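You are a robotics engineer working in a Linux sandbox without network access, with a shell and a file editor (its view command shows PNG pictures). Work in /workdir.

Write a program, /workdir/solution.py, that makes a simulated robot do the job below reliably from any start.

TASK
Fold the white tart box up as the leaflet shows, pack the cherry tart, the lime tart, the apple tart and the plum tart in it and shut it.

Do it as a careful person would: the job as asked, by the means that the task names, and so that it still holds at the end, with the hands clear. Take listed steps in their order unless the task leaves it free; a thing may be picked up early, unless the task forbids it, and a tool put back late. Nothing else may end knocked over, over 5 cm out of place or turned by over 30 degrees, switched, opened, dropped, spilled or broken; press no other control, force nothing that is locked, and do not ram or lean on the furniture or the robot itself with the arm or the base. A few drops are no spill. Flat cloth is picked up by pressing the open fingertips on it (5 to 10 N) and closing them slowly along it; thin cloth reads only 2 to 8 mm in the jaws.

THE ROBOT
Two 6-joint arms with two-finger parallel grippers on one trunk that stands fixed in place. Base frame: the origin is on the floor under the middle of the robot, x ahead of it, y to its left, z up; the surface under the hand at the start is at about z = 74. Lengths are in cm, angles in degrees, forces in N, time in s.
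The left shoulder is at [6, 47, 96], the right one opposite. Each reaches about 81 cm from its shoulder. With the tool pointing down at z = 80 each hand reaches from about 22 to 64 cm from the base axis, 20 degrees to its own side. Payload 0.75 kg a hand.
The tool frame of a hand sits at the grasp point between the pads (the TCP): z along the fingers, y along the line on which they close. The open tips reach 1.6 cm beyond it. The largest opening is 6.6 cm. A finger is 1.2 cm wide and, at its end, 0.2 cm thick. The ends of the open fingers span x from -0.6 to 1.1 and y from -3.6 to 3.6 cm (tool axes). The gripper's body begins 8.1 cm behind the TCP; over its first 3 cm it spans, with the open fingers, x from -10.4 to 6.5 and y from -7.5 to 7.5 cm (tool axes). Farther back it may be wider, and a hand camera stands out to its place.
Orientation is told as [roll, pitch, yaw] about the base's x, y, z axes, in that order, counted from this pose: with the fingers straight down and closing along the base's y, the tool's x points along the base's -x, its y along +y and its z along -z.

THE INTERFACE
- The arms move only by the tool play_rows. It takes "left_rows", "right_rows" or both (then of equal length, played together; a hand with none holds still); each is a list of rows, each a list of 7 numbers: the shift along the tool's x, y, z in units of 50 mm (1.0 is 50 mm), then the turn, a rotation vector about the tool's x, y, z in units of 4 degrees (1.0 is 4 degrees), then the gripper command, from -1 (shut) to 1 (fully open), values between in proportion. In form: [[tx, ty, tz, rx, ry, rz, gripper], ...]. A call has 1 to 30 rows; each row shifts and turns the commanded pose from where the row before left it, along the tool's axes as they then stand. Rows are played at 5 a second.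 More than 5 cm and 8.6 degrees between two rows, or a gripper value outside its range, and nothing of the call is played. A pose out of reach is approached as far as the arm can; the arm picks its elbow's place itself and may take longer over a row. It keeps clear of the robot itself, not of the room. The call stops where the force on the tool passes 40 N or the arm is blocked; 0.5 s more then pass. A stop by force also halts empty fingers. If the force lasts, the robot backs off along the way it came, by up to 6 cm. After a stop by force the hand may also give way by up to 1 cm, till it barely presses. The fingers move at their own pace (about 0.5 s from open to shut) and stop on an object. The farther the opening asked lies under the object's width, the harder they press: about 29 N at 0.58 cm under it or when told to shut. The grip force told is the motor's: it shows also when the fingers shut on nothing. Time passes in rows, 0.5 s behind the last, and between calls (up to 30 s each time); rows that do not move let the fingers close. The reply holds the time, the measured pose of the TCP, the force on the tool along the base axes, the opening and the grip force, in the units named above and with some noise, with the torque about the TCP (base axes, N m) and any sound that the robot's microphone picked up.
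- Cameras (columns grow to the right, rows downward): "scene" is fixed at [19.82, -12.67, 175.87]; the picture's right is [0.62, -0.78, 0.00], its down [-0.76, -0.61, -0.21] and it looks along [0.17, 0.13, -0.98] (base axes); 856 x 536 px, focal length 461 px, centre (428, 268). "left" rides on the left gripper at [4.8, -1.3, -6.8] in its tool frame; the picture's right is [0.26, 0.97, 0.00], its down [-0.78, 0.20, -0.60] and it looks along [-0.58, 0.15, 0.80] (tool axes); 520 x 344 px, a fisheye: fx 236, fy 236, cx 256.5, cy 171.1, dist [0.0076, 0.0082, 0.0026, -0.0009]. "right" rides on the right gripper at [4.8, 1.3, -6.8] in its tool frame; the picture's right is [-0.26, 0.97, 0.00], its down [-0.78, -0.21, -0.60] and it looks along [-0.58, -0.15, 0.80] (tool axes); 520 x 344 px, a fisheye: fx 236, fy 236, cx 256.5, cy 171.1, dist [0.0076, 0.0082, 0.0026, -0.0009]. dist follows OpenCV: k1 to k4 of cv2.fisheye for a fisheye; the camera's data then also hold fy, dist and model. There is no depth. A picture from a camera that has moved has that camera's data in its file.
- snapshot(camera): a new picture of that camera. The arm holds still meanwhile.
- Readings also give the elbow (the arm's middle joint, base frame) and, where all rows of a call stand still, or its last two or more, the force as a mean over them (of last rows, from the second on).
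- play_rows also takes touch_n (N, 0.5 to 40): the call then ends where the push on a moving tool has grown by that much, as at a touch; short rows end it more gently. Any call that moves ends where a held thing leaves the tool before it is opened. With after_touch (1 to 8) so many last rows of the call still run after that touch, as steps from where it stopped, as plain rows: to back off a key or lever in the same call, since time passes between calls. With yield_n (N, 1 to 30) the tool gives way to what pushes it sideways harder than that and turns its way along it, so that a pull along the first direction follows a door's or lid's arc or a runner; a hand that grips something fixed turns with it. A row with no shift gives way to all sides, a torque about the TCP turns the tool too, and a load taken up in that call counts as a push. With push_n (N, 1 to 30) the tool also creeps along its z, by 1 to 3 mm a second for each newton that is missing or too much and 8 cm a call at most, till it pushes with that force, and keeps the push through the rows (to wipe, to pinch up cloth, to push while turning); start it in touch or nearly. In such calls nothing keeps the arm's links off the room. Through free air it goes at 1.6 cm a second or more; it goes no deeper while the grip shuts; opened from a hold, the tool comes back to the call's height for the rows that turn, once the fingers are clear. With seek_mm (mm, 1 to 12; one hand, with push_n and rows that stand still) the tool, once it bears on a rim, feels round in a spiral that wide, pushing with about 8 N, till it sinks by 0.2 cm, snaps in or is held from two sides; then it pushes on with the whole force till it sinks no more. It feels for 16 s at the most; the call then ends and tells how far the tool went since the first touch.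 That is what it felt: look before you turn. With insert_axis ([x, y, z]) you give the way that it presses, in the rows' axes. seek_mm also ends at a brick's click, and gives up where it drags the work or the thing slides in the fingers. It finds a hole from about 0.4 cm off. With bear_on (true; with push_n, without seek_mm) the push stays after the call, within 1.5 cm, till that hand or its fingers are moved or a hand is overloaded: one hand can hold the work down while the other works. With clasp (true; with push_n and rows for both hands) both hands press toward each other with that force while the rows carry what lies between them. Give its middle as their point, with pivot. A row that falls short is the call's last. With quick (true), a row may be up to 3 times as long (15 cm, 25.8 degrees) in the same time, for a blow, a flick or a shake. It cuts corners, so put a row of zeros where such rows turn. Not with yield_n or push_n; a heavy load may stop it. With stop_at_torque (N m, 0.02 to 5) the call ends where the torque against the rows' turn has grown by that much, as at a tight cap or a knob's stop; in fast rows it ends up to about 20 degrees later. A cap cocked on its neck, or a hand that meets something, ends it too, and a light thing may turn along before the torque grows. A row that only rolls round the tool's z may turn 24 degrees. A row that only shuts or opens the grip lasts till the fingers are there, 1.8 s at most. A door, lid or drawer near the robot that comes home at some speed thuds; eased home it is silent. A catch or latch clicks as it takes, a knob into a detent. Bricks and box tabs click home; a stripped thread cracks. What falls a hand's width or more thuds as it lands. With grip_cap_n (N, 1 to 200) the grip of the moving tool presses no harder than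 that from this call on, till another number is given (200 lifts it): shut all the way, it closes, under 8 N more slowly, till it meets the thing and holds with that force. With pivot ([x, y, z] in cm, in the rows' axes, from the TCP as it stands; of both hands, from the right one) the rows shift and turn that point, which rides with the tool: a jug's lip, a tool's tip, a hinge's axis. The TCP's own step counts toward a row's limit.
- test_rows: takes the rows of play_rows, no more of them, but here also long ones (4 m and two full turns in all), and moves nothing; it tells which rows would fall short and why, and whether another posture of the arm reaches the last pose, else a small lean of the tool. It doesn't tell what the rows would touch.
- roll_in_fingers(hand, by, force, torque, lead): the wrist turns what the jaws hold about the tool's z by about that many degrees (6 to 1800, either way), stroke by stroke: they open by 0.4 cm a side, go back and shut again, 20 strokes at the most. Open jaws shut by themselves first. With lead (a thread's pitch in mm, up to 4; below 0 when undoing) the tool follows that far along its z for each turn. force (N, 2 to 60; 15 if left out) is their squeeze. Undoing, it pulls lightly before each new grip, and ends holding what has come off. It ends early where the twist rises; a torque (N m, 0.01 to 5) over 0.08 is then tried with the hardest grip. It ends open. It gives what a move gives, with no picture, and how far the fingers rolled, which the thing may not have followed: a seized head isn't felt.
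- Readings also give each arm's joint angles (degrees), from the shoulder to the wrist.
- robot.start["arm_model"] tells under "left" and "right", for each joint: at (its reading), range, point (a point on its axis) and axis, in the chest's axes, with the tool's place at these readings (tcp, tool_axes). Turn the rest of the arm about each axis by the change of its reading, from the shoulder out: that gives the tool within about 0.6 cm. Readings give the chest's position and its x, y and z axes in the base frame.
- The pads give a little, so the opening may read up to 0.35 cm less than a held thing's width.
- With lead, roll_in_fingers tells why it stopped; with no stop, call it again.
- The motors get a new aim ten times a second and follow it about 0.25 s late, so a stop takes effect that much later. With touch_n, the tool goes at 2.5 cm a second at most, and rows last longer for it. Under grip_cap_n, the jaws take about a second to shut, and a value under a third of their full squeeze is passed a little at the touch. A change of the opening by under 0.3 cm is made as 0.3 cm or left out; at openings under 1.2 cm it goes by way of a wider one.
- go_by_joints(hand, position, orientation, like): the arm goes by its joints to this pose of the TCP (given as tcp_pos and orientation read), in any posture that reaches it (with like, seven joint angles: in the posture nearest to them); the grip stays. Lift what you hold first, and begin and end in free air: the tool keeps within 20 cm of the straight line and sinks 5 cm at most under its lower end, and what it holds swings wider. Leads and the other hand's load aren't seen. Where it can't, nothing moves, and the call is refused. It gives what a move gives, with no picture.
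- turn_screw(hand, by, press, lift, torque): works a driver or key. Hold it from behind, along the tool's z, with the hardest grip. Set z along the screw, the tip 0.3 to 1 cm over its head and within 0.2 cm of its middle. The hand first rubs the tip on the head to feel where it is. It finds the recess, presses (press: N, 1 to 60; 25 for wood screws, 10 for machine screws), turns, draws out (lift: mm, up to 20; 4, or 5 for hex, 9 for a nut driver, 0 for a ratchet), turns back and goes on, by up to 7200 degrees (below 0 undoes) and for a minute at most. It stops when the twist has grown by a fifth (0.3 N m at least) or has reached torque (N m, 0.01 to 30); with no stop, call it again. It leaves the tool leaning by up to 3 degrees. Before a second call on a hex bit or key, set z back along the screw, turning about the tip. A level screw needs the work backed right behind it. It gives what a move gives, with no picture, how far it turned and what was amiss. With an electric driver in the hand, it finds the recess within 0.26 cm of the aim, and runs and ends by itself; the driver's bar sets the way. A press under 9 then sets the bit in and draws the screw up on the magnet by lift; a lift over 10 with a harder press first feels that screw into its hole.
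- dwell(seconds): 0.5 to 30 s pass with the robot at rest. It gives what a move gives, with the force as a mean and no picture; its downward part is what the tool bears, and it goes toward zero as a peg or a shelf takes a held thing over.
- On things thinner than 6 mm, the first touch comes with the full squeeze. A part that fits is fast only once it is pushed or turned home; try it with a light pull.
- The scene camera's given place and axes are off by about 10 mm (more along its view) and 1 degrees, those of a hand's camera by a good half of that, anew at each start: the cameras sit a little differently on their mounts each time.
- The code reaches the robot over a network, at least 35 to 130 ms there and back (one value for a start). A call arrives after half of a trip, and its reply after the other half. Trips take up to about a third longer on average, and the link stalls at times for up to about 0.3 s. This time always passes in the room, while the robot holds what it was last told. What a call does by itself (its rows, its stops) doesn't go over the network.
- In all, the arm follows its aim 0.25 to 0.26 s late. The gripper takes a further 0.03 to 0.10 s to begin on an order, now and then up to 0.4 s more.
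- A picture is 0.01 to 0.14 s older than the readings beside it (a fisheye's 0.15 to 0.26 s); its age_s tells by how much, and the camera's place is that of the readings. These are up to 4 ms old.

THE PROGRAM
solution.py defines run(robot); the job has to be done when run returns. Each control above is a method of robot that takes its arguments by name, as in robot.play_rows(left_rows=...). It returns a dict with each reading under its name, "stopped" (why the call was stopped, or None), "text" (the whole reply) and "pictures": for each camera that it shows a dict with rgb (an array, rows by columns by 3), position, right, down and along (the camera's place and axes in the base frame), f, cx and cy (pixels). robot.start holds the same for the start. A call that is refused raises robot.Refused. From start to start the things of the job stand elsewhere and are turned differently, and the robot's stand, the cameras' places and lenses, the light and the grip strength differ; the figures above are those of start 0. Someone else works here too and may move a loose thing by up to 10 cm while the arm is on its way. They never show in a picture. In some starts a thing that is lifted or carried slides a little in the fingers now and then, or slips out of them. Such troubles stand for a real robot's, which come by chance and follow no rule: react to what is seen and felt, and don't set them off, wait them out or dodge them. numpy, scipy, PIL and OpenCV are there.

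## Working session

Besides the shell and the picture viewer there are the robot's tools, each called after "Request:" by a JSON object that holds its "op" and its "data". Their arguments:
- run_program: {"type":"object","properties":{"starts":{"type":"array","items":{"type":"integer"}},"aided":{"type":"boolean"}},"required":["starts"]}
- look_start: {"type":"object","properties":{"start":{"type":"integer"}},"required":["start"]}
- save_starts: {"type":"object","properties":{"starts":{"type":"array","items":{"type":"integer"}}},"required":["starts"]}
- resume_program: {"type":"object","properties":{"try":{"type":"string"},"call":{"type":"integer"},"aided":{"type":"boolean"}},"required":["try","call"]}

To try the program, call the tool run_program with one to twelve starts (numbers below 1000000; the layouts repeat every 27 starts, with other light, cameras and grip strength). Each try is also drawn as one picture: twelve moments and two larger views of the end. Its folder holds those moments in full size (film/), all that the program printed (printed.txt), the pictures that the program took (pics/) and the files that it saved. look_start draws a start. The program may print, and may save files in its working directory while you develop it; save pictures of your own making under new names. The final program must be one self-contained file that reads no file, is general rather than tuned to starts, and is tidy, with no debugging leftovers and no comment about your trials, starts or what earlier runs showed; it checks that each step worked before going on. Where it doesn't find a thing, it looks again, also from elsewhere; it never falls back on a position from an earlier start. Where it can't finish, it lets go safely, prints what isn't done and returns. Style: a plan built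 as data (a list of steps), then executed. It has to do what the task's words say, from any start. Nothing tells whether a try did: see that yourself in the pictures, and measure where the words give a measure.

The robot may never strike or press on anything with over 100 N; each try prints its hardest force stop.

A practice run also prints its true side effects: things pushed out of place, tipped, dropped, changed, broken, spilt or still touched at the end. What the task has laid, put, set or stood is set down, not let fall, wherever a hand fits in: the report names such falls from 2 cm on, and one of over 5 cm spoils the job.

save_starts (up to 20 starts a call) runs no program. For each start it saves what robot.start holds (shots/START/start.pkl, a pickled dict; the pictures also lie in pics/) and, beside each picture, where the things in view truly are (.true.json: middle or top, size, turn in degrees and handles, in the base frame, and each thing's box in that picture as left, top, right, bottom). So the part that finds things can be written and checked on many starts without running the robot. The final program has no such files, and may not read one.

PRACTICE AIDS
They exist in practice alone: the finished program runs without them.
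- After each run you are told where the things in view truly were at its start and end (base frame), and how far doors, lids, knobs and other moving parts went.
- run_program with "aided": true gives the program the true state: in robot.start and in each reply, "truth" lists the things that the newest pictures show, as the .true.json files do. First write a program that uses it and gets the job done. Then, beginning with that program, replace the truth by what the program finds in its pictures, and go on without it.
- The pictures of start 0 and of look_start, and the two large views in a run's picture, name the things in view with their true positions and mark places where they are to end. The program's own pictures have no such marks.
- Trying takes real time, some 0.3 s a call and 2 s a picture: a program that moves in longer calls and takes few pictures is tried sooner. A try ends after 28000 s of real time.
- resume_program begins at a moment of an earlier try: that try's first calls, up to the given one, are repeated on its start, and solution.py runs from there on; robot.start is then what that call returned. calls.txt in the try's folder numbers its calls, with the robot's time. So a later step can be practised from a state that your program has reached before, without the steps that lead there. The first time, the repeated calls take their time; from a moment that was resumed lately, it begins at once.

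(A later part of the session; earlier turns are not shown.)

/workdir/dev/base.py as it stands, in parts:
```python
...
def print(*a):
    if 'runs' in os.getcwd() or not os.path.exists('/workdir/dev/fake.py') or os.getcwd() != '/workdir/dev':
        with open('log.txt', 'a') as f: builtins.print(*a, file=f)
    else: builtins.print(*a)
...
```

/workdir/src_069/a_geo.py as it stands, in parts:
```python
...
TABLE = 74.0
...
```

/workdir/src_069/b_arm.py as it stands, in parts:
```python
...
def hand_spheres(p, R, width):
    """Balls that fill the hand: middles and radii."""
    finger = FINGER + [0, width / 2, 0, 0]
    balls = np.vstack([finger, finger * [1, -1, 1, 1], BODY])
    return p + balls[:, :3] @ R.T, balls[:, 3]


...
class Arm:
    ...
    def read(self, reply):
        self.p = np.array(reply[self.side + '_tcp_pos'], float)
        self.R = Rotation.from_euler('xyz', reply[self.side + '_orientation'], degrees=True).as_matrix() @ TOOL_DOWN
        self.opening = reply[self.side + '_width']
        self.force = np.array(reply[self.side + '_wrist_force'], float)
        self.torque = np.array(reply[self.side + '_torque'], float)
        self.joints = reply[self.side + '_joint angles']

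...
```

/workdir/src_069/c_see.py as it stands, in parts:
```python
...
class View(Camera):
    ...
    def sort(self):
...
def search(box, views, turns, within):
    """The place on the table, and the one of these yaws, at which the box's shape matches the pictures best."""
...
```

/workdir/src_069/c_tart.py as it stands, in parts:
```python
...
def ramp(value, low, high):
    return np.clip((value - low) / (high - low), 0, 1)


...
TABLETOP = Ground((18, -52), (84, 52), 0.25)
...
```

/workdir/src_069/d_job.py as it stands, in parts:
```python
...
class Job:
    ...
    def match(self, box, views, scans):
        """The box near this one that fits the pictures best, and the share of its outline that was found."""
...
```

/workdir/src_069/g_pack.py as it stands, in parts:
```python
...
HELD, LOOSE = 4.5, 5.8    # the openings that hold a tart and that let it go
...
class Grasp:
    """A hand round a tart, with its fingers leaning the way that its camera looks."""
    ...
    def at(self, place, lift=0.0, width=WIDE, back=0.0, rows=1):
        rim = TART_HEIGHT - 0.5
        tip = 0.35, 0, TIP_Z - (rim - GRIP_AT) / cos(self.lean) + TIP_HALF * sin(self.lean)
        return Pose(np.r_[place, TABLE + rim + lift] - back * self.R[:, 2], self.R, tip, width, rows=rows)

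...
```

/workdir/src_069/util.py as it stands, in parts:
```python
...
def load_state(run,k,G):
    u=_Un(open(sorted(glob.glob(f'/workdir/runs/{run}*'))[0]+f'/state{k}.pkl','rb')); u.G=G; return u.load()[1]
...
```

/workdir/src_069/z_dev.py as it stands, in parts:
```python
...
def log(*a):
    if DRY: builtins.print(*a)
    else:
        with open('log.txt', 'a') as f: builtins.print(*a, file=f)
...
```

View /tmp/m.png

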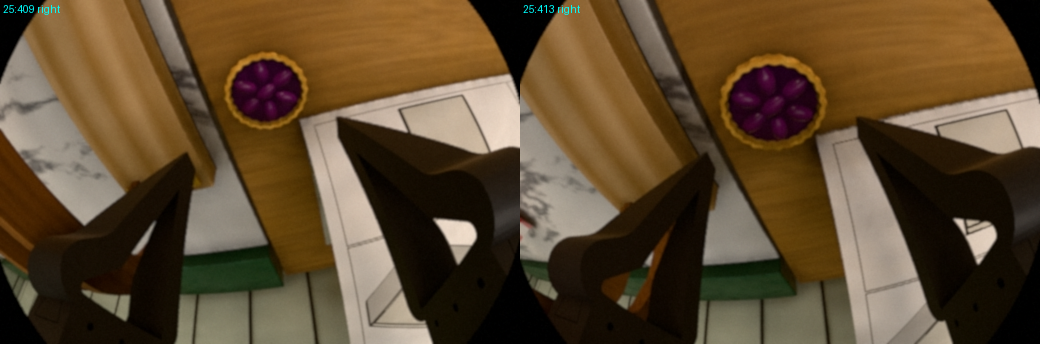

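View /workdir/runs/069_start25/film/10_612s.png

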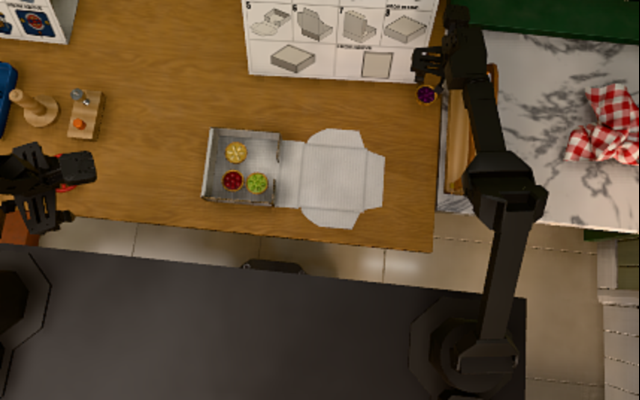

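```bash
cd /workdir/src; grep -n "ASIDE\|SET\|TART\|EDGE" ../runs/069_start25/log.txt | cut -c1-220; cat d_job.py
```

```text
36:   EDGE 26.0
37:   TARTS {'cherry': array([36.25, 24.5 ]), 'lime': array([ 34.75, -34.75]), 'apple': array([57., 23.]), 'plum': array([ 51.  , -39.25])} {'cherry': 5.1, 'lime': 4.1, 'apple': 7.0, 'plum': 2.3}
39:   ASIDE cherry [37.75 29.75] 1.2
43:   TART cherry left lean 0 looks -43 -28 merit 0.9 [36.25 24.5 ] [36.14 24.55] -> [37.75 29.75]
54:   SET cherry [37.75 29.75] [38.07 29.82]
55:   ASIDE lime [ 36.25 -37.5 ] 0.9
59:   TART lime right lean 0 looks 32 17 merit 0.72 [ 34.75 -34.75] [ 34.63 -35.  ] -> [ 36.25 -37.5 ]
73:   SET lime [ 36.25 -37.5 ] [ 36.46 -37.26]
74:   ASIDE plum [ 63.75 -38.5 ] -0.0
77:   TART plum right lean 20 looks -73 -28 merit 0.51 [ 51.   -39.25] [ 51.23 -39.58] -> [ 63.75 -38.5 ]
88:   SET plum [ 63.75 -38.5 ] [ 63.89 -38.57]
456:   TART cherry left lean 0 looks -30 -90 merit 0.84 [38.07 29.82] [38.05 29.82] -> [37.81  4.99]
474:   SET cherry [37.85  4.67] [37.85  4.29]
479:   TART lime right lean 0 looks 15 90 merit 0.65 [ 36.46 -37.26] [ 36.45 -37.26] -> [37.85 -2.01]
499:   SET lime [37.72 -1.78] [37.22 -1.28]
504:   TART apple left lean 0 looks -30 -90 merit 0.59 [57. 23.] [56.9  23.14] -> [44.39  4.92]
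523:   SET apple [43.95  4.71] [44.32  5.46]
528:   TART plum right lean 5 looks 0 90 merit 0.31 [ 63.89 -38.57] [ 63.92 -38.52] -> [43.9  -1.79]
541:   TART plum right lean 5 looks 0 90 merit 0.31 [ 63.92 -38.52] [ 63.85 -38.5 ] -> [43.9  -1.79]
555:   TART plum right lean 5 looks 0 90 merit 0.31 [ 63.85 -38.5 ] [ 63.88 -38.52] -> [43.9  -1.79]
568:   TART plum right lean 5 looks 0 90 merit 0.31 [ 63.88 -38.52] [ 63.88 -38.5 ] -> [43.9  -1.79]
from c_tart import *  # dev
log = print  # dev


# ---------------------------------------------------------------- looking and getting about

TIP_X, TIP_HALF, TIP_Z = 0.45, 0.5, 1.6
SIGN = {'left': 1, 'right': -1}
APART = 2.5    # the least gap between the hands
TRUST = 0.45    # the least share of the box's outline that has to be found in the pictures


def facing(camera_heading, lean_heading=0.0, lean=0.0):
    """Tool axes with the hand's camera tipped toward one heading and the fingers leaning toward another."""
    return rot(heading(lean_heading - 90), lean) @ rot(Z, camera_heading) @ TOOL_DOWN


def fingertip(R, finger=0, width=0.0):
    """The lowest place of a finger's end (finger: +1 or -1 along the tool's y, 0 for between them)."""
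    return np.array([TIP_X - TIP_HALF * np.clip(R[2, 0] / 0.05, -1, 1), finger * width / 2, TIP_Z])


def raised(pose, z):
    """The same pose with the TCP no lower than z."""
    return Pose(np.r_[pose.p[:2], max(pose.p[2], z)], pose.R, (0, 0, 0), pose.width)


class Stance:
    """A way to hold the hand, in the box's axes: where its camera looks, and where and how far its fingers lean."""

    def __init__(self, box, look, toward=0.0, lean=0.0):
        self.box, self.R = box, facing(box.bearing(look), box.bearing(toward), lean)

    def at(self, u, v, z, width, finger=(0, 0, 0), push=(0, 0, 0), command=None, rows=1):
        """The end of the finger on the side `finger` (or the place between the two) is at (u, v, z)."""
        which = np.sign(np.round(self.R[:, 1] @ self.box.R @ finger, 3))
        return Pose(self.box.point(u, v, z), self.R, fingertip(self.R, which, width),
                    width if command is None else command, self.box.R @ push, rows)


class Job:
    """The robot, and what it knows of the box."""

    def __init__(self, robot):
        self.robot = robot
        self.arms = Arms(robot)
        self.stand = Stand()
        self.box = None
        self.edge = None
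        self.tarts = {}    # where the loose tarts stand on the table
        self.packed = {}    # (u, v) of those in the box
        self.elbow_room = None    # how far each place on the table is from anything in the way

    def hand(self, end):
        """The hand that is nearer to the box's front (end = 1) or to its lid (end = -1)."""
        return 'left' if end == self.box.flip else 'right'

    def bench(self, toward_front=2.0, whole=False, nearest=39.5):
        """A place for the box where the hands reach it. whole: with its near panels over the table as well."""
        x = max(self.edge + 14, nearest) if whole else np.clip(self.edge + 9, nearest, 41)
        return Box(x, toward_front * self.box.flip, 180 * round(self.box.yaw / 180))

    def tip(self, side):
        """(u, v, z) of the place between a hand's fingertips."""
        p, R = self.arms[side].true_pose()
        return self.box.local(p + R @ fingertip(R))

    def view(self, camera):
        picture = self.robot.snapshot(camera=camera)['pictures'][camera]
        return View(picture, self.stand if camera == 'scene' else self.arms[camera])

    def match(self, box, views, scans):
        """The box near this one that fits the pictures best, and the share of its outline that was found."""
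        doubt = {name: 1.5 for name, angle in box.fold.items() if abs(angle) > 2} | {'place': 1.5, 'yaw': 3}
        doubt |= {name: 6 for folds in scans for name in folds[0]}
        for reaches in ((24, 16, 10, 6), (10, 6, 4, 3, 3)):
            for folds in scans:
                box = scan(box, views, folds, self.edge)
            box, share = fit(box, views, doubt, reaches)
        log('   SEE', np.array([box.x, box.y, box.yaw]), {k: round(float(v), 1) for k, v in box.fold.items() if abs(v) > .9}, round(share, 2))  # log
        return box, share

    def look(self, views, scans=()):
        """Bring the box up to date from new pictures. scans: lists of folds to try, for what may have moved far."""
        box, share = self.match(self.box, views, scans)
        if share < TRUST + 0.1:
            views = views + [self.view('scene')]
            found = search(self.box, views, self.box.yaw + np.arange(-32, 33, 4), 13)
            box, share = max((box, share), self.match(found, views, scans), key=lambda result: result[1])
        if share < TRUST:
            raise Stopped('the box is not to be seen as it should be')
        self.box = box

    def room(self, side, way):
        """The least room that a hand has on its way, from the box and from the other hand."""
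        other = self.arms[OTHER[side]]
        least = np.inf
        for p, R, width, *_ in way:
            middles, radii = hand_spheres(p, R, width)
            least = min(least, (self.box.distance(middles) - radii).min(),
                        hand_gap((p, R, width), (*other.want, other.width)) + 1 - APART, ease(side, p, R) + 2)
        return least

    def way_to(self, side, pose):
        """Poses that take a hand to `pose` over whatever is in between."""
        arm = self.arms[side]
        here = Pose(*arm.want, (0, 0, 0))
        best = (-np.inf, None)
        for z in TABLE + np.array([8, 11, 14, 18, 22, 27]):
            up, over = raised(here, z), raised(pose, z)
            over.swing = True
            way = ([up] if here.p[2] < z - 0.5 else []) + [over]
            room = self.room(side, arm.route(way, 3, 10)[int(max(z - here.p[2], 0) / 3):])
            way += [pose] if pose.p[2] < z else []
            if room > best[0] + 0.3:
                best = room, way
            if room > 1.5:
                break
        return best[1]

    def travel(self, **poses):
        """Take hands to these poses: together, or one after the other where they would come too close."""
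        pace = {'step': 4.5, 'turn': 8}
        for side in poses:
            self.arms[side].trim = np.zeros(3)
        ways = {side: self.way_to(side, pose) for side, pose in poses.items()}
        if len(ways) == 2:
            one, two = (self.arms[side].route(way, **pace) for side, way in ways.items())
            if min(hand_gap(one[min(i, len(one) - 1)][:3], two[min(i, len(two) - 1)][:3])
                   for i in range(max(len(one), len(two)))) < APART:
                for side in sorted(ways, key=lambda side: -self.room(side, self.arms[side].route(ways[side], **pace))):
                    self.travel(**{side: poses[side]})
                return
        self.arms.go(ways, rest=2, **pace)
        for side in ways:
            if self.arms[side].adrift:
                self.arms.anchor(side)

    def let_go(self):
        """Open both hands, lift them from wherever they are, and take up their commands anew."""
        for side, arm in self.arms.arm.items():
            for _ in range(3):
                here = Pose(*arm.want, (0, 0, 0), min(arm.opening + 1.2, WIDE), rows=2)
                back = Pose(here.p, here.R, (0, 0, 4), here.width)
                try:
                    self.arms.go({side: [here, back, raised(back, TABLE + 13)]}, step=1, rest=2)
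                    self.arms.anchor(side)
                    break
                except Stopped:
                    continue

    def parked(self, side):
        """Out of the other hand's way, with the box in view."""
        point = np.array([27, 31 * SIGN[side], TABLE + 20])
        toward = self.box.point(0, 0) - point
        return Pose(point, facing(np.degrees(np.arctan2(toward[1], toward[0]))), width=WIDE)

    def park(self, *sides):
        poses = {side: self.parked(side) for side in sides}
        poses = {side: pose for side, pose in poses.items() if np.linalg.norm(pose.p - self.arms[side].want[0]) > 2}
        if poses:
            self.travel(**poses)

    def survey(self, scans=()):
        """Look at the box from above both of its ends."""
        self.travel(**{self.hand(end): Stance(self.box, -90 * end, -90 * end, 10).at(-2, 11 * end, 13, WIDE)
                       for end in (1, -1)})
        self.look([self.view(side) for side in SIGN], scans)


def attempt(job, step, *arguments):
    """Carry out a step; where it is stopped or fails, let go and take it up again from what is then seen."""
    for tries_left in (3, 2, 1, 0):
        try:
            return step(job, *arguments)
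        except Failed as trouble:
            log('   RETRY', trouble)  # log
            job.let_go()
            if not tries_left or not isinstance(trouble, Stopped):
                raise


def until(done, tries, complaint):
    """Ask for one try after another until done() says so."""
    for count in range(tries):
        if done():
            return
        yield count
    if not done():
        raise Failed(complaint)


def find_box(job):
    """Find the flat blank, and learn from it where the hands and the cameras really are."""
    pictures = job.robot.start['pictures']
    views = [View(pictures['scene'], job.stand)] + [View(pictures[side], job.arms[side]) for side in SIGN]
    doubt = {'place': 3, 'yaw': 6}
    job.box, _ = fit(search(Box(45, 2, 0), views[:1], range(-90, 270, 6), 16), views[:1], doubt)
    middle = np.clip(job.box.point(0, -6)[1], -6, 6)
    for side in SIGN:
        job.arms.anchor(side)
    for x, y, z, camera, lean_heading, lean in ((33, 15, 11, -15, 0, 0), (44, 13, 9, -80, 0, 30),
                                                (37, 14, 9, -100, 180, 25), (48, 15, 11, -165, -45, 15)):
        job.travel(**{side: Pose([x, middle + y * sign, TABLE + z], facing(camera * sign, lean_heading * sign, lean))
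                      for side, sign in SIGN.items()})
        views += [job.view(side) for side in SIGN]
    balance(job.box, views)
    log('   GAINS', job.stand.gains, *(job.arms[h].gains for h in SIGN))  # log
    job.box, share = fit(job.box, views, doubt, (40, 30, 30, 20, 20, 14, 9, 6, 4, 3, 3), learn=True)
    log('   CAL', np.array([job.box.x, job.box.y, job.box.yaw]), round(share, 2), *(job.arms[h].errors.round(1) for h in SIGN))  # log


def review(job):
    """Look at the box afresh."""
    job.survey()
```

```bash
cd /workdir/src; cat c_tart.py; cat z_dev.py; cat util.py; cp ../runs/069_start25/room26.png /tmp/m.png; python3 -c "
import cv2
im=cv2.imread('/tmp/m.png'); print(im.shape); cv2.imwrite('/tmp/m.png',cv2.resize(im,None,fx=2,fy=2))"
```

```text
from c_see import *  # dev


# ---------------------------------------------------------------- seeing the tarts

TARTS = ('cherry', 'lime', 'apple', 'plum')
TART_RADIUS, TART_HEIGHT, FILLING = 2.65, 1.8, 1.6


def ramp(value, low, high):
    return np.clip((value - low) / (high - low), 0, 1)


class Ground:
    """A grid of places on the table, and maps over it."""

    def __init__(self, low, high, cell):
        self.low, self.cell = np.array(low), cell
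        self.places = np.stack(np.meshgrid(*(np.arange(a, b, cell) for a, b in zip(low, high)), indexing='ij'), axis=-1)

    def at(self, image, points):
        """A map's values at these points."""
        return sample(image, ((np.atleast_2d(points)[None, :, :2] - self.low) / self.cell)[..., ::-1])[0]

    def best(self, image):
        return self.places.reshape(-1, 2)[image.argmax()]

    def distance_to(self, mask):
        return self.cell * cv2.distanceTransform(np.uint8(~mask), cv2.DIST_L2, cv2.DIST_MASK_PRECISE)

    def off(self, point):
        return np.linalg.norm(self.places - point[:2], axis=-1)

    def under(self, boxes):
        """The places that any of these boxes covers."""
        mask = np.zeros(self.places.shape[:2], np.uint8)
        for box in boxes:
            for name, (R, t) in box.frames.items():
                corners = np.array(PANELS[name][3]) @ R[:2, :2].T + t[:2]
                cv2.fillConvexPoly(mask, np.int32(np.round((corners - self.low) / self.cell))[:, ::-1].copy(), 1)
        return mask > 0

    def mean(self, image, inner, outer):
        """The mean of a map over a ring about each place."""
        steps = np.arange(-int(outer / self.cell) - 1, int(outer / self.cell) + 2) * self.cell
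        radius = np.hypot(*np.meshgrid(steps, steps))
        ring = ((radius >= inner) & (radius <= outer)).astype(np.float32)
        return cv2.filter2D(image.astype(np.float32), -1, ring / ring.sum(), borderType=cv2.BORDER_CONSTANT)

    def looks(self, view, z):
        """How much each place at height z looks like each tart's filling, like bare 'table' or 'card', or has 'colour'."""
        pixels = view.project(np.dstack([self.places, np.full(self.places.shape[:2], TABLE + z)]))
        logs = sample(np.log(view.smooth + 12), pixels)
        usual = np.median(np.log(view.smooth[view.wood >= min(view.wood.max(), 0.9)] + 12), axis=0)
        wood = sample(view.wood, pixels) * ramp(np.abs((logs - usual) @ np.float32([-1, 1, 0])), 0.2, 0.1)
        around = cv2.GaussianBlur(np.dstack([logs * wood[..., None], wood]), (0, 0), 4 / self.cell)
        light, green, blue = (logs - (around[..., :3] + 0.03 * usual) / (around[..., 3:] + 0.03)).transpose(2, 0, 1)
        green, blue = green - light, blue - light
        looks = {'cherry': (ramp(-green, 0.05, 0.3) * ramp(blue + green / 2 - light / 3, 0.55, 0.35)
                            * ramp(light - green / 6, 0.3, 0.15)),
                 'plum': ramp(0.3 * blue - green, 0.2, 0.5) * ramp(blue + green / 2, 0.1, 0.3),
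                 'lime': ramp(green - blue / 3, 0.12, 0.28) * ramp(light, -0.7, -0.5),
                 'apple': (ramp(light + green, 0.1, 0.26) * ramp(blue, 0.85, 0.65) * ramp(green, 0.33, 0.26)
                           * ramp(green - blue / 5, -0.01, 0.04)),
                 'table': ramp(np.abs(green), 0.16, 0.08) * ramp(np.abs(blue), 0.35, 0.2) * ramp(np.abs(light), 0.5, 0.3),
                 'card': sample(view.card, pixels),
                 'colour': np.maximum(ramp(np.ptp(logs, axis=-1), 0.42, 0.65), ramp(logs @ [0.5, -1, 0.5], 0.07, 0.15))}
        return {name: look * (logs.min(axis=-1) > 2) for name, look in looks.items()}

    def likeness(self, looks, name):
        """How well this tart would explain the picture at each place: 1 at best."""
        alone = ramp(self.mean(looks['table'] + looks['card'], 3.2, 4.4), 0.1, 0.5)
        return (self.mean(looks[name], 0, 2.0) - 2 * self.mean(looks[name], 3.2, 4.4)) * alone


TABLETOP = Ground((18, -52), (84, 52), 0.25)


def locate_tart(view, name, near, least=0.7):
    """The middle of a tart that a picture shows whole, not far from this place; None if it shows none."""
    ground = Ground(near[:2] - 16, near[:2] + 16, 0.125)
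    looks = ground.looks(view, FILLING)
    likeness = ground.likeness(looks, name)
    if likeness.max() < least:
        return None
    middle = ground.best(likeness)
    for _ in range(4):
        weight = looks[name] * (ground.off(middle) < TART_RADIUS + 0.2)
        middle = (ground.places * weight[..., None]).sum(axis=(0, 1)) / weight.sum()
    return middle


def locate_on_card(view, near):
    """The middle of whichever tart stands on white card at about this place; None if the picture shows none."""
    ground = Ground(near - 6, near + 6, 0.125)
    colour = ground.looks(view, FILLING)['colour']
    likeness = (ground.mean(colour, 0, 2.5) - ground.mean(colour, 2.8, 3.3)) * (ground.off(near) < 2)
    if SHOW: print(likeness.max())  # dev
    return ground.best(likeness) if likeness.max() > 0.5 else None


# ================================================================ dev harness
import os, pickle, builtins, time, json
np.set_printoptions(precision=2, suppress=True, linewidth=220)
DRY = os.getcwd().startswith('/workdir/src')
def log(*a):
    if DRY: builtins.print(*a)
    else:
        with open('log.txt', 'a') as f: builtins.print(*a, file=f)
def start_no():
    try: return int(os.getcwd().split('start')[-1])
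    except Exception: return int(os.environ.get('START', 0))
NAMES = {'front':'front wall','rim':'wall top','inner':'inner wall','back':'back wall','lid':'lid','flap':'lid flap',
 'side+':'left side','side-':'right side','wing+':'left lid wing','wing-':'right lid wing',
 'front ear+':'left front ear','front ear-':'right front ear','back ear+':'left back ear','back ear-':'right back ear'}
class Spy:
    """logs every call"""
    def __init__(s, robot, n=0):
        s.r = robot; s.start = robot.start; s.n = n; s.Refused = getattr(robot, 'Refused', Exception); s.last = s.moved = robot.start; s.truth = {}; s.frame = None
        s.note(robot.start)
    def note(s, r):
        s.seen = {t['name']: t for t in r.get('truth') or []}; s.truth.update(s.seen)
    def play_rows(s, **k):
        r = s.r.play_rows(**k); s.n += 1; s.last = s.moved = r
        extra = [l for l in r['text'].split('\n') if not l.startswith(('clock', 'left_', 'right_', 'chest', 'left joints', 'right joints', 'stops so'))]
        if extra: log('   !!', extra)
        return r
    def snapshot(s, camera):
        r = s.r.snapshot(camera=camera); s.n += 1; s.note(r)
        if s.seen:
            b = s.seen.get('white tart box')
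            log(f'   [{s.n}] {camera} TRUTH', b and (b['centre'], b['yaw'] % 360 - 180, b['tilt']),
                {k: s.seen['white tart box ' + v]['now'] for k, v in NAMES.items() if abs(s.seen.get('white tart box ' + v, {'now': 0})['now']) > .9})
        if not DRY:
            with open('snaps.pkl', 'ab') as f: pickle.dump((s.n, camera, {k: v for k, v in (s.moved | r).items() if k not in ('text', 'arm_model')}), f)
        return r
    def __getattr__(s, name):
        def call(**k):
            r = getattr(s.r, name)(**k); s.n += 1; s.last = r; return r
        return call
def cheat(job):
    T = job.robot.truth
    job.box = job.box.but({k: T['white tart box ' + v]['now'] for k, v in NAMES.items() if 'white tart box ' + v in T})
_go = Arms.go
def spy_go(self, poses, step=3.5, turn=7.0, rest=0, **options):
    spy = self.robot
    ways = {h: self[h].route(poses[h], step, turn) if h in poses else [(*self[h].want, self[h].width, 0, 0)] for h in SHOULDER}
    n = max(map(len, ways.values()))
    g = min((hand_gap(*(w[min(i, len(w) - 1)][:3] for w in ways.values())), i) for i in range(n))
    if g[0] < 2.3: log('   !!GAP', spy.n + 1, np.round(g, 1))
    for h in poses:
        e = min((ease(h, *w[:2]), i) for i, w in enumerate(ways[h]))
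        if e[0] < 0: log('   !!EASE', spy.n + 1, h, np.round(e, 1), joints_for(h, *ways[h][e[1]][:2]))
        f = min((lambda P, r: (P[42:, 2] - r[42:]).min() - 74)(*hand_spheres(*w[:3])) for w in ways[h])
        if f < .5: log('   !!FLOOR', spy.n + 1, h, round(f, 1))
    ok = None
    try: _go(self, poses, step, turn, rest, **options)
    except Stopped as e: ok = e
    box = spy.frame() if spy.frame else Box(0, 0, 0); B, c = box.R, box.point(0, 0)
    for h in poses:
        a = self[h]; tip = poses[h][-1].tip; p, R = a.true_pose(); w = poses[h][-1]
        f = lambda p, R: B.T @ (p + R @ tip - c)
        log(f"[{spy.n}] t={spy.last['clock']:.0f} {h[0]} want {f(w.p, w.R)} off {f(p, R) - f(w.p, w.R)} r {(B.T @ np.degrees(logm(R @ w.R.T))).round(1)} F {(B.T @ a.force).round(0)} T {(B.T @ a.torque)} w {a.opening} gf {spy.last[h + '_finger_force']}")
    if ok: raise ok
Arms.go = spy_go
class Pick(pickle.Pickler):
    def persistent_id(self, obj): return obj.__name__ if isinstance(obj, type) and obj.__module__ == __name__ else None
class Unpick(pickle.Unpickler):
    def persistent_load(self, name): return globals()[name]
def dev_run(robot, plan, resume=None, stop=None):
    """resume=(folder, step): go on from the state saved before that step"""
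    first = 0
    if resume:
        first = resume[1]; n, job = Unpick(open(f'/workdir/runs/{resume[0]}/state{first}.pkl', 'rb')).load()
        spy = Spy(robot, n); job.robot = job.arms.robot = spy; job.arms.__dict__.setdefault('clicks', 0)
        for a in job.arms.arm.values(): a.__dict__.setdefault('trim', np.zeros(3)); a.__dict__.setdefault('told', a.want); a.__dict__.setdefault('adrift', False); a.__dict__.setdefault('gains', np.ones(3, np.float32))
        job.stand.__dict__.setdefault('gains', np.ones(3, np.float32))
        for k, v in dict(tarts={}, packed=[], elbow_room=None, edge=24).items(): job.__dict__.setdefault(k, v)
        if isinstance(job.packed, list): job.packed = {n: job.box.local(np.r_[job.tarts.pop(n), 74])[:2] for n in job.packed}
    else:
        spy = Spy(robot); job = Job(spy)
    spy.frame = lambda: job.box or Box(0, 0, 0)
    def save(k):
        job.robot = job.arms.robot = None
        with open('/tmp/state.pkl' if DRY else f'state{k}.pkl', 'wb') as f: Pick(f).dump((spy.n, job))
        job.robot = job.arms.robot = spy
    for k, (step, *args) in list(enumerate(plan))[first:stop]:
        save(k); log(f'STEP {k} after call {spy.n} t={spy.last["clock"]:.0f}', step.__name__, args)
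        try: attempt(job, step, *args)
        except Failed as e: log('FAILED', e); builtins.print('FAILED', e); return
    save(k + 1); log(f'STEP {k + 1} after call {spy.n} t={spy.last["clock"]:.0f}')
def park(job, end): job.park(job.hand(end))
def peek(job): cheat(job); job.survey(); job.view('scene')
def wait(job): job.robot.dwell(seconds=10); job.view('scene')
import json, pickle, glob, os, time
import numpy as np
from PIL import Image
np.set_printoptions(precision=2, suppress=True, linewidth=200)
NAMES = {'front':'front wall','rim':'wall top','inner':'inner wall','back':'back wall','lid':'lid','flap':'lid flap',
 'side+':'left side','side-':'right side','wing+':'left lid wing','wing-':'right lid wing',
 'front ear+':'left front ear','front ear-':'right front ear','back ear+':'left back ear','back ear-':'right back ear'}
def shot_truth(i):
    T={}
    for c in ['scene','left','right']:
        for t in json.load(open(f'/workdir/shots/{i}/pics/000_{c}.true.json'))['things']: T[t['name']]=t
    return T
def shot(i): return pickle.load(open(f'/workdir/shots/{i}/start.pkl','rb'))
def load_pic(path):
    p=json.load(open(path+'.json')); p['rgb']=np.array(Image.open(path+'.png').convert('RGB')); return p
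def montage(ims, cols, w, out='/tmp/m.png', labels=None):
    from PIL import ImageDraw
    ims=[Image.fromarray(i) if isinstance(i,np.ndarray) else i for i in ims]
    ims=[i.resize((w,int(i.height*w/i.width)),Image.LANCZOS) for i in ims]
    h=max(i.height for i in ims); M=Image.new('RGB',(cols*w,-(-len(ims)//cols)*h))
    for k,i in enumerate(ims):
        if labels: ImageDraw.Draw(i).text((3,3),str(labels[k]),fill=(0,255,255))
        M.paste(i,((k%cols)*w,(k//cols)*h))
    M.save(out); print(M.size)
def overlay(view, box, scale=2):
    import cv2
    im=cv2.resize(view.rgb,None,fx=scale,fy=scale,interpolation=cv2.INTER_CUBIC).copy()
    P,px,n,o=view.outline(box)
    if len(P):
        off,cl=view.find_edges(px,n,4)
        for p,c,d in zip(px,cl,off): cv2.circle(im,tuple(int(v) for v in ((p+.5)*scale-.5).round()),1,(0,200,0) if c and abs(d-view.own[6])<1.2 else (255,0,0),-1)
    return im
def snaps(run):
    run=sorted(glob.glob(f'/workdir/runs/{run}*'))[0]; out=[]
    with open(run+'/snaps.pkl','rb') as f:
        while True:
            try: out.append(pickle.load(f))
            except EOFError: return out
def true_flat(T):
    """x,y,yaw from the parts' centres of a flat blank"""
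    c=np.array(T['white tart box']['centre'][:2]); A=[];B=[]
    for n,uv in (('lid flap',(0,-30.7)),('lid',(0,-20.9)),('inner wall',(0,16.45)),('wall top',(0,13.6)),('front wall',(0,10.72)),('back wall',(0,-10.72)),('left side',(10.72,0)),('right side',(-10.72,0)),('',(0,0))):
        t=T.get(('white tart box '+n).strip())
        if t: A.append(uv); B.append(t['centre'][:2])
    A=np.array(A,float);B=np.array(B); a=A-A.mean(0); b=B-B.mean(0)
    th=np.arctan2((a[:,0]*b[:,1]-a[:,1]*b[:,0]).sum(),(a*b).sum()); R=np.array([[np.cos(th),-np.sin(th)],[np.sin(th),np.cos(th)]])
    return (*(B.mean(0)-R@A.mean(0)),np.degrees(th))
class _Un(pickle.Unpickler):
    def persistent_load(self, name): return self.G[name]
def load_state(run,k,G):
    u=_Un(open(sorted(glob.glob(f'/workdir/runs/{run}*'))[0]+f'/state{k}.pkl','rb')); u.G=G; return u.load()[1]
def truth_folds(r,old=None):
    T={t['name']:t for t in r.get('truth') or []}
    return (old or {})|{k:T['white tart box '+v]['now'] for k,v in NAMES.items() if 'white tart box '+v in T}
class Replay:
    """a robot that serves recorded snapshots"""
    def __init__(s,job,S): s.job,s.S=job,list(S); job.robot=s
    def snapshot(s,camera):
        n,c,r=s.S.pop(0); assert c==camera,(n,c,camera)
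        for a in s.job.arms.arm.values(): a.read(r)
        return r
(264, 416, 3)
```

View /tmp/m.png

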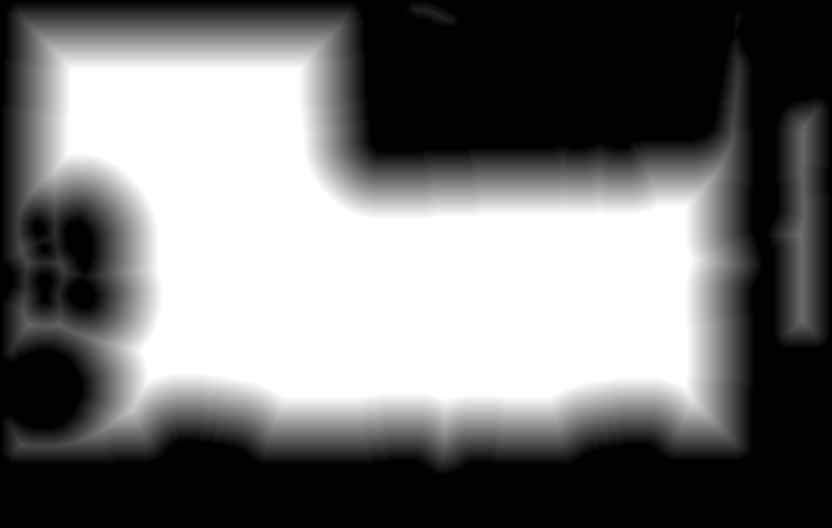

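```bash
cd /workdir/src; cat mk.sh; cat > t46.py <<'E'
import re,glob,sys
import g_pack
from g_pack import *
from util import *
G=vars(g_pack)
rows=[]
for run in sorted(glob.glob('/workdir/runs/06[0-9]_*')):
    try: L=open(run+'/log.txt').read().split('\n')
    except Exception: continue
    step=None
    for i,l in enumerate(L):
        m=re.match(r'STEP (\d+)',l)
        if m: step=int(m[1])
        m=re.match(r'   TART (\w+) (\w+) lean (\d+) looks (-?\d+) (-?\d+) merit (\S+) \[(.*?)\] \[(.*?)\] -> \[(.*?)\]',l)
        if not m: continue
        try: job=load_state(run.split('/')[-1],step,G)
        except Exception as e: continue
        if job.elbow_room is None: continue
        g=Grasp(m[2],int(m[4]),int(m[3])); place=np.array(m[8].split(),float)
        pose=g.at(place)
        middles, radii = map(np.concatenate, zip(*(hand_spheres(pose.p, pose.R, width) for width in (HELD, LOOSE))))
        low = ramp(middles[:, 2] - radii - TABLE, 13, 3) * radii
        crowded = (np.maximum(radii + 1 - TABLETOP.at(job.elbow_room, middles), 0) * low).sum()
        offs=[]
        for k in L[i+1:i+14]:
            mm=re.search(r'want \[(.*?)\] off \[(.*?)\].* F \[(.*?)\].* w (\S+)',k)
            if mm:
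                offs.append((float(mm[2].split()[2]),float(mm[3].split()[2])))
                if float(mm[4])<6: break
        if offs: rows.append((crowded,run[-11:],m[1],m[2],m[3],m[4],m[6],place,max(o[0] for o in offs),max(o[1] for o in offs)))
rows.sort(key=lambda r:-r[0])
print(len(rows))
for r in rows[:45]: print(round(r[0],1),*r[1:])
print(np.percentile([r[0] for r in rows],[50,75,90]))
print('held up:')
for r in rows:
    if r[-2]>0.45: print(round(r[0],1),*r[1:])
E
python3 t46.py
```

```text
#!/bin/bash
# mk.sh EXP START : library + harness + experiment -> solution.py, then a dry run
cd /workdir/src; cat [a-y]_*.py z_dev.py $1 | grep -v '# dev$' > ../solution.py; [ -n "$2" ] && python3 fake.py $2 | grep -e '!!' -e Error; date
201
47.7 /062_start1 lime right 0 1 0.71 [ 34.41 -40.11] -0.12 3.0
41.9 069_start25 plum right 5 0 0.31 [ 63.92 -38.52] 3.61 32.0
41.7 069_start25 plum right 5 0 0.31 [ 63.88 -38.52] 3.64 33.0
41.6 069_start22 lime right 0 30 0.7 [ 34.59 -39.08] 0.02 3.0
41.3 069_start25 plum right 5 0 0.31 [ 63.88 -38.5 ] 3.65 31.0
41.1 069_start25 plum right 5 0 0.31 [ 63.85 -38.5 ] 3.65 32.0
38.4 064_start25 cherry left 0 -43 0.9 [30.55 23.48] 0.13 2.0
34.3 /069_start9 apple left 0 -14 0.7 [53.06 35.64] 0.23 2.0
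25.3 064_start25 cherry left 0 -13 0.86 [30.55 23.61] -0.07 2.0
23.4 /069_start5 apple left 0 -1 0.68 [33.04 29.92] 0.01 2.0
15.8 069_start10 plum right 5 16 0.33 [ 55.22 -37.53] 0.05 2.0
14.8 /064_start2 lime right 0 29 0.69 [ 35.23 -31.21] 0.08 2.0
14.5 /060_start0 apple left 0 0 0.62 [30.36 34.02] 0.34 3.0
14.4 /060_start0 lime right 0 14 0.46 [ 50.2  -33.59] 0.05 4.0
14.2 /069_start9 apple left 0 -74 0.7 [53.17 35.77] 0.22 2.0
14.0 062_start12 cherry left 0 15 0.85 [31.3  29.56] 0.16 2.0
13.7 069_start15 cherry left 0 -25 0.81 [35.58 30.65] 0.02 2.0
13.5 069_start18 cherry left 0 12 0.84 [31.82 28.83] 0.01 3.0
13.5 /062_start2 lime right 0 14 0.69 [ 35.19 -31.17] -0.03 3.0
13.5 /068_start2 lime right 0 14 0.69 [ 35.2  -31.19] 0.01 3.0
13.5 /061_start2 lime right 0 14 0.69 [ 35.21 -31.2 ] 0.0 2.0
12.0 069_start20 plum right 5 -15 0.28 [ 63.74 -37.57] 0.52 2.0
11.8 069_start15 cherry left 0 -10 0.81 [35.52 30.59] 0.02 2.0
11.4 /060_start5 cherry left 0 -24 0.9 [35.21 21.96] 0.09 3.0
11.4 060_start15 lime right 0 16 0.78 [ 40.54 -38.34] 0.07 2.0
11.3 069_start15 lime right 0 14 0.81 [ 40.54 -38.32] 0.0 4.0
11.3 /062_start2 lime right 0 13 0.71 [ 56.28 -33.06] 0.45 4.0
11.1 /061_start5 cherry left 0 -24 0.9 [35.25 22.  ] 0.01 2.0
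11.1 /069_start5 cherry left 0 -24 0.9 [35.25 22.  ] 0.04 3.0
9.1 069_start25 lime right 0 15 0.65 [ 36.45 -37.26] 0.01 2.0
8.1 060_start24 lime right 0 16 0.73 [ 38.98 -36.72] 0.06 2.0
7.7 069_start23 lime right 0 16 0.79 [ 41.13 -37.17] 0.14 3.0
7.7 /060_start0 lime right 0 34 0.7 [ 33.62 -30.74] 0.04 2.0
7.3 /060_start7 lime right 0 15 0.68 [ 40.61 -37.36] 0.11 2.0
7.1 /069_start3 plum right 5 15 0.31 [ 56.94 -30.71] 0.11 3.0
6.8 069_start15 cherry left 0 -25 0.81 [36.51 31.52] 0.02 2.0
6.8 069_start20 lime right 0 16 0.16 [ 43.75 -37.02] 0.21 3.0
6.8 069_start20 lime right 0 16 0.79 [ 43.6  -36.96] 0.11 3.0
6.2 /069_start5 plum right 0 -31 0.74 [ 57.99 -39.42] 0.38 2.0
5.7 060_start16 cherry left 0 -35 0.83 [36.18 23.02] 0.02 4.0
5.7 069_start22 plum right 5 16 0.29 [ 43.95 -36.85] 0.13 4.0
5.3 069_start10 lime right 0 29 0.77 [ 36.89 -37.58] -0.05 3.0
5.0 060_start16 plum right 0 45 0.31 [ 54.05 -40.42] 0.14 3.0
4.9 069_start13 lime right 0 29 0.73 [ 40.44 -36.87] -0.04 2.0
4.7 068_start25 plum right 20 -73 0.55 [ 51.24 -39.54] 0.18 3.0
[ 0.    3.93 13.45]
held up:
41.9 069_start25 plum right 5 0 0.31 [ 63.92 -38.52] 3.61 32.0
41.7 069_start25 plum right 5 0 0.31 [ 63.88 -38.52] 3.64 33.0
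41.3 069_start25 plum right 5 0 0.31 [ 63.88 -38.5 ] 3.65 31.0
41.1 069_start25 plum right 5 0 0.31 [ 63.85 -38.5 ] 3.65 32.0
12.0 069_start20 plum right 5 -15 0.28 [ 63.74 -37.57] 0.52 2.0
0.6 /069_start9 plum right 5 16 0.31 [ 64.14 -34.91] 0.62 2.0
0.0 060_start21 plum right 30 15 0.89 [ 71.82 -29.05] 0.49 2.0
0.0 /062_start1 plum right 5 18 0.3 [ 63.28 -34.21] 0.52 2.0
0.0 062_start17 apple left 25 -29 0.67 [64.58 16.84] 0.67 3.0
0.0 062_start17 plum right 5 17 0.31 [ 59.69 -25.45] 0.53 3.0
0.0 /062_start2 plum right 5 15 0.31 [ 62.37 -27.83] 0.55 1.0
0.0 069_start11 apple left 30 -29 0.57 [65.78 14.18] 0.54 3.0
0.0 069_start23 plum right 25 17 0.85 [ 69.66 -32.  ] 0.5 2.0
```

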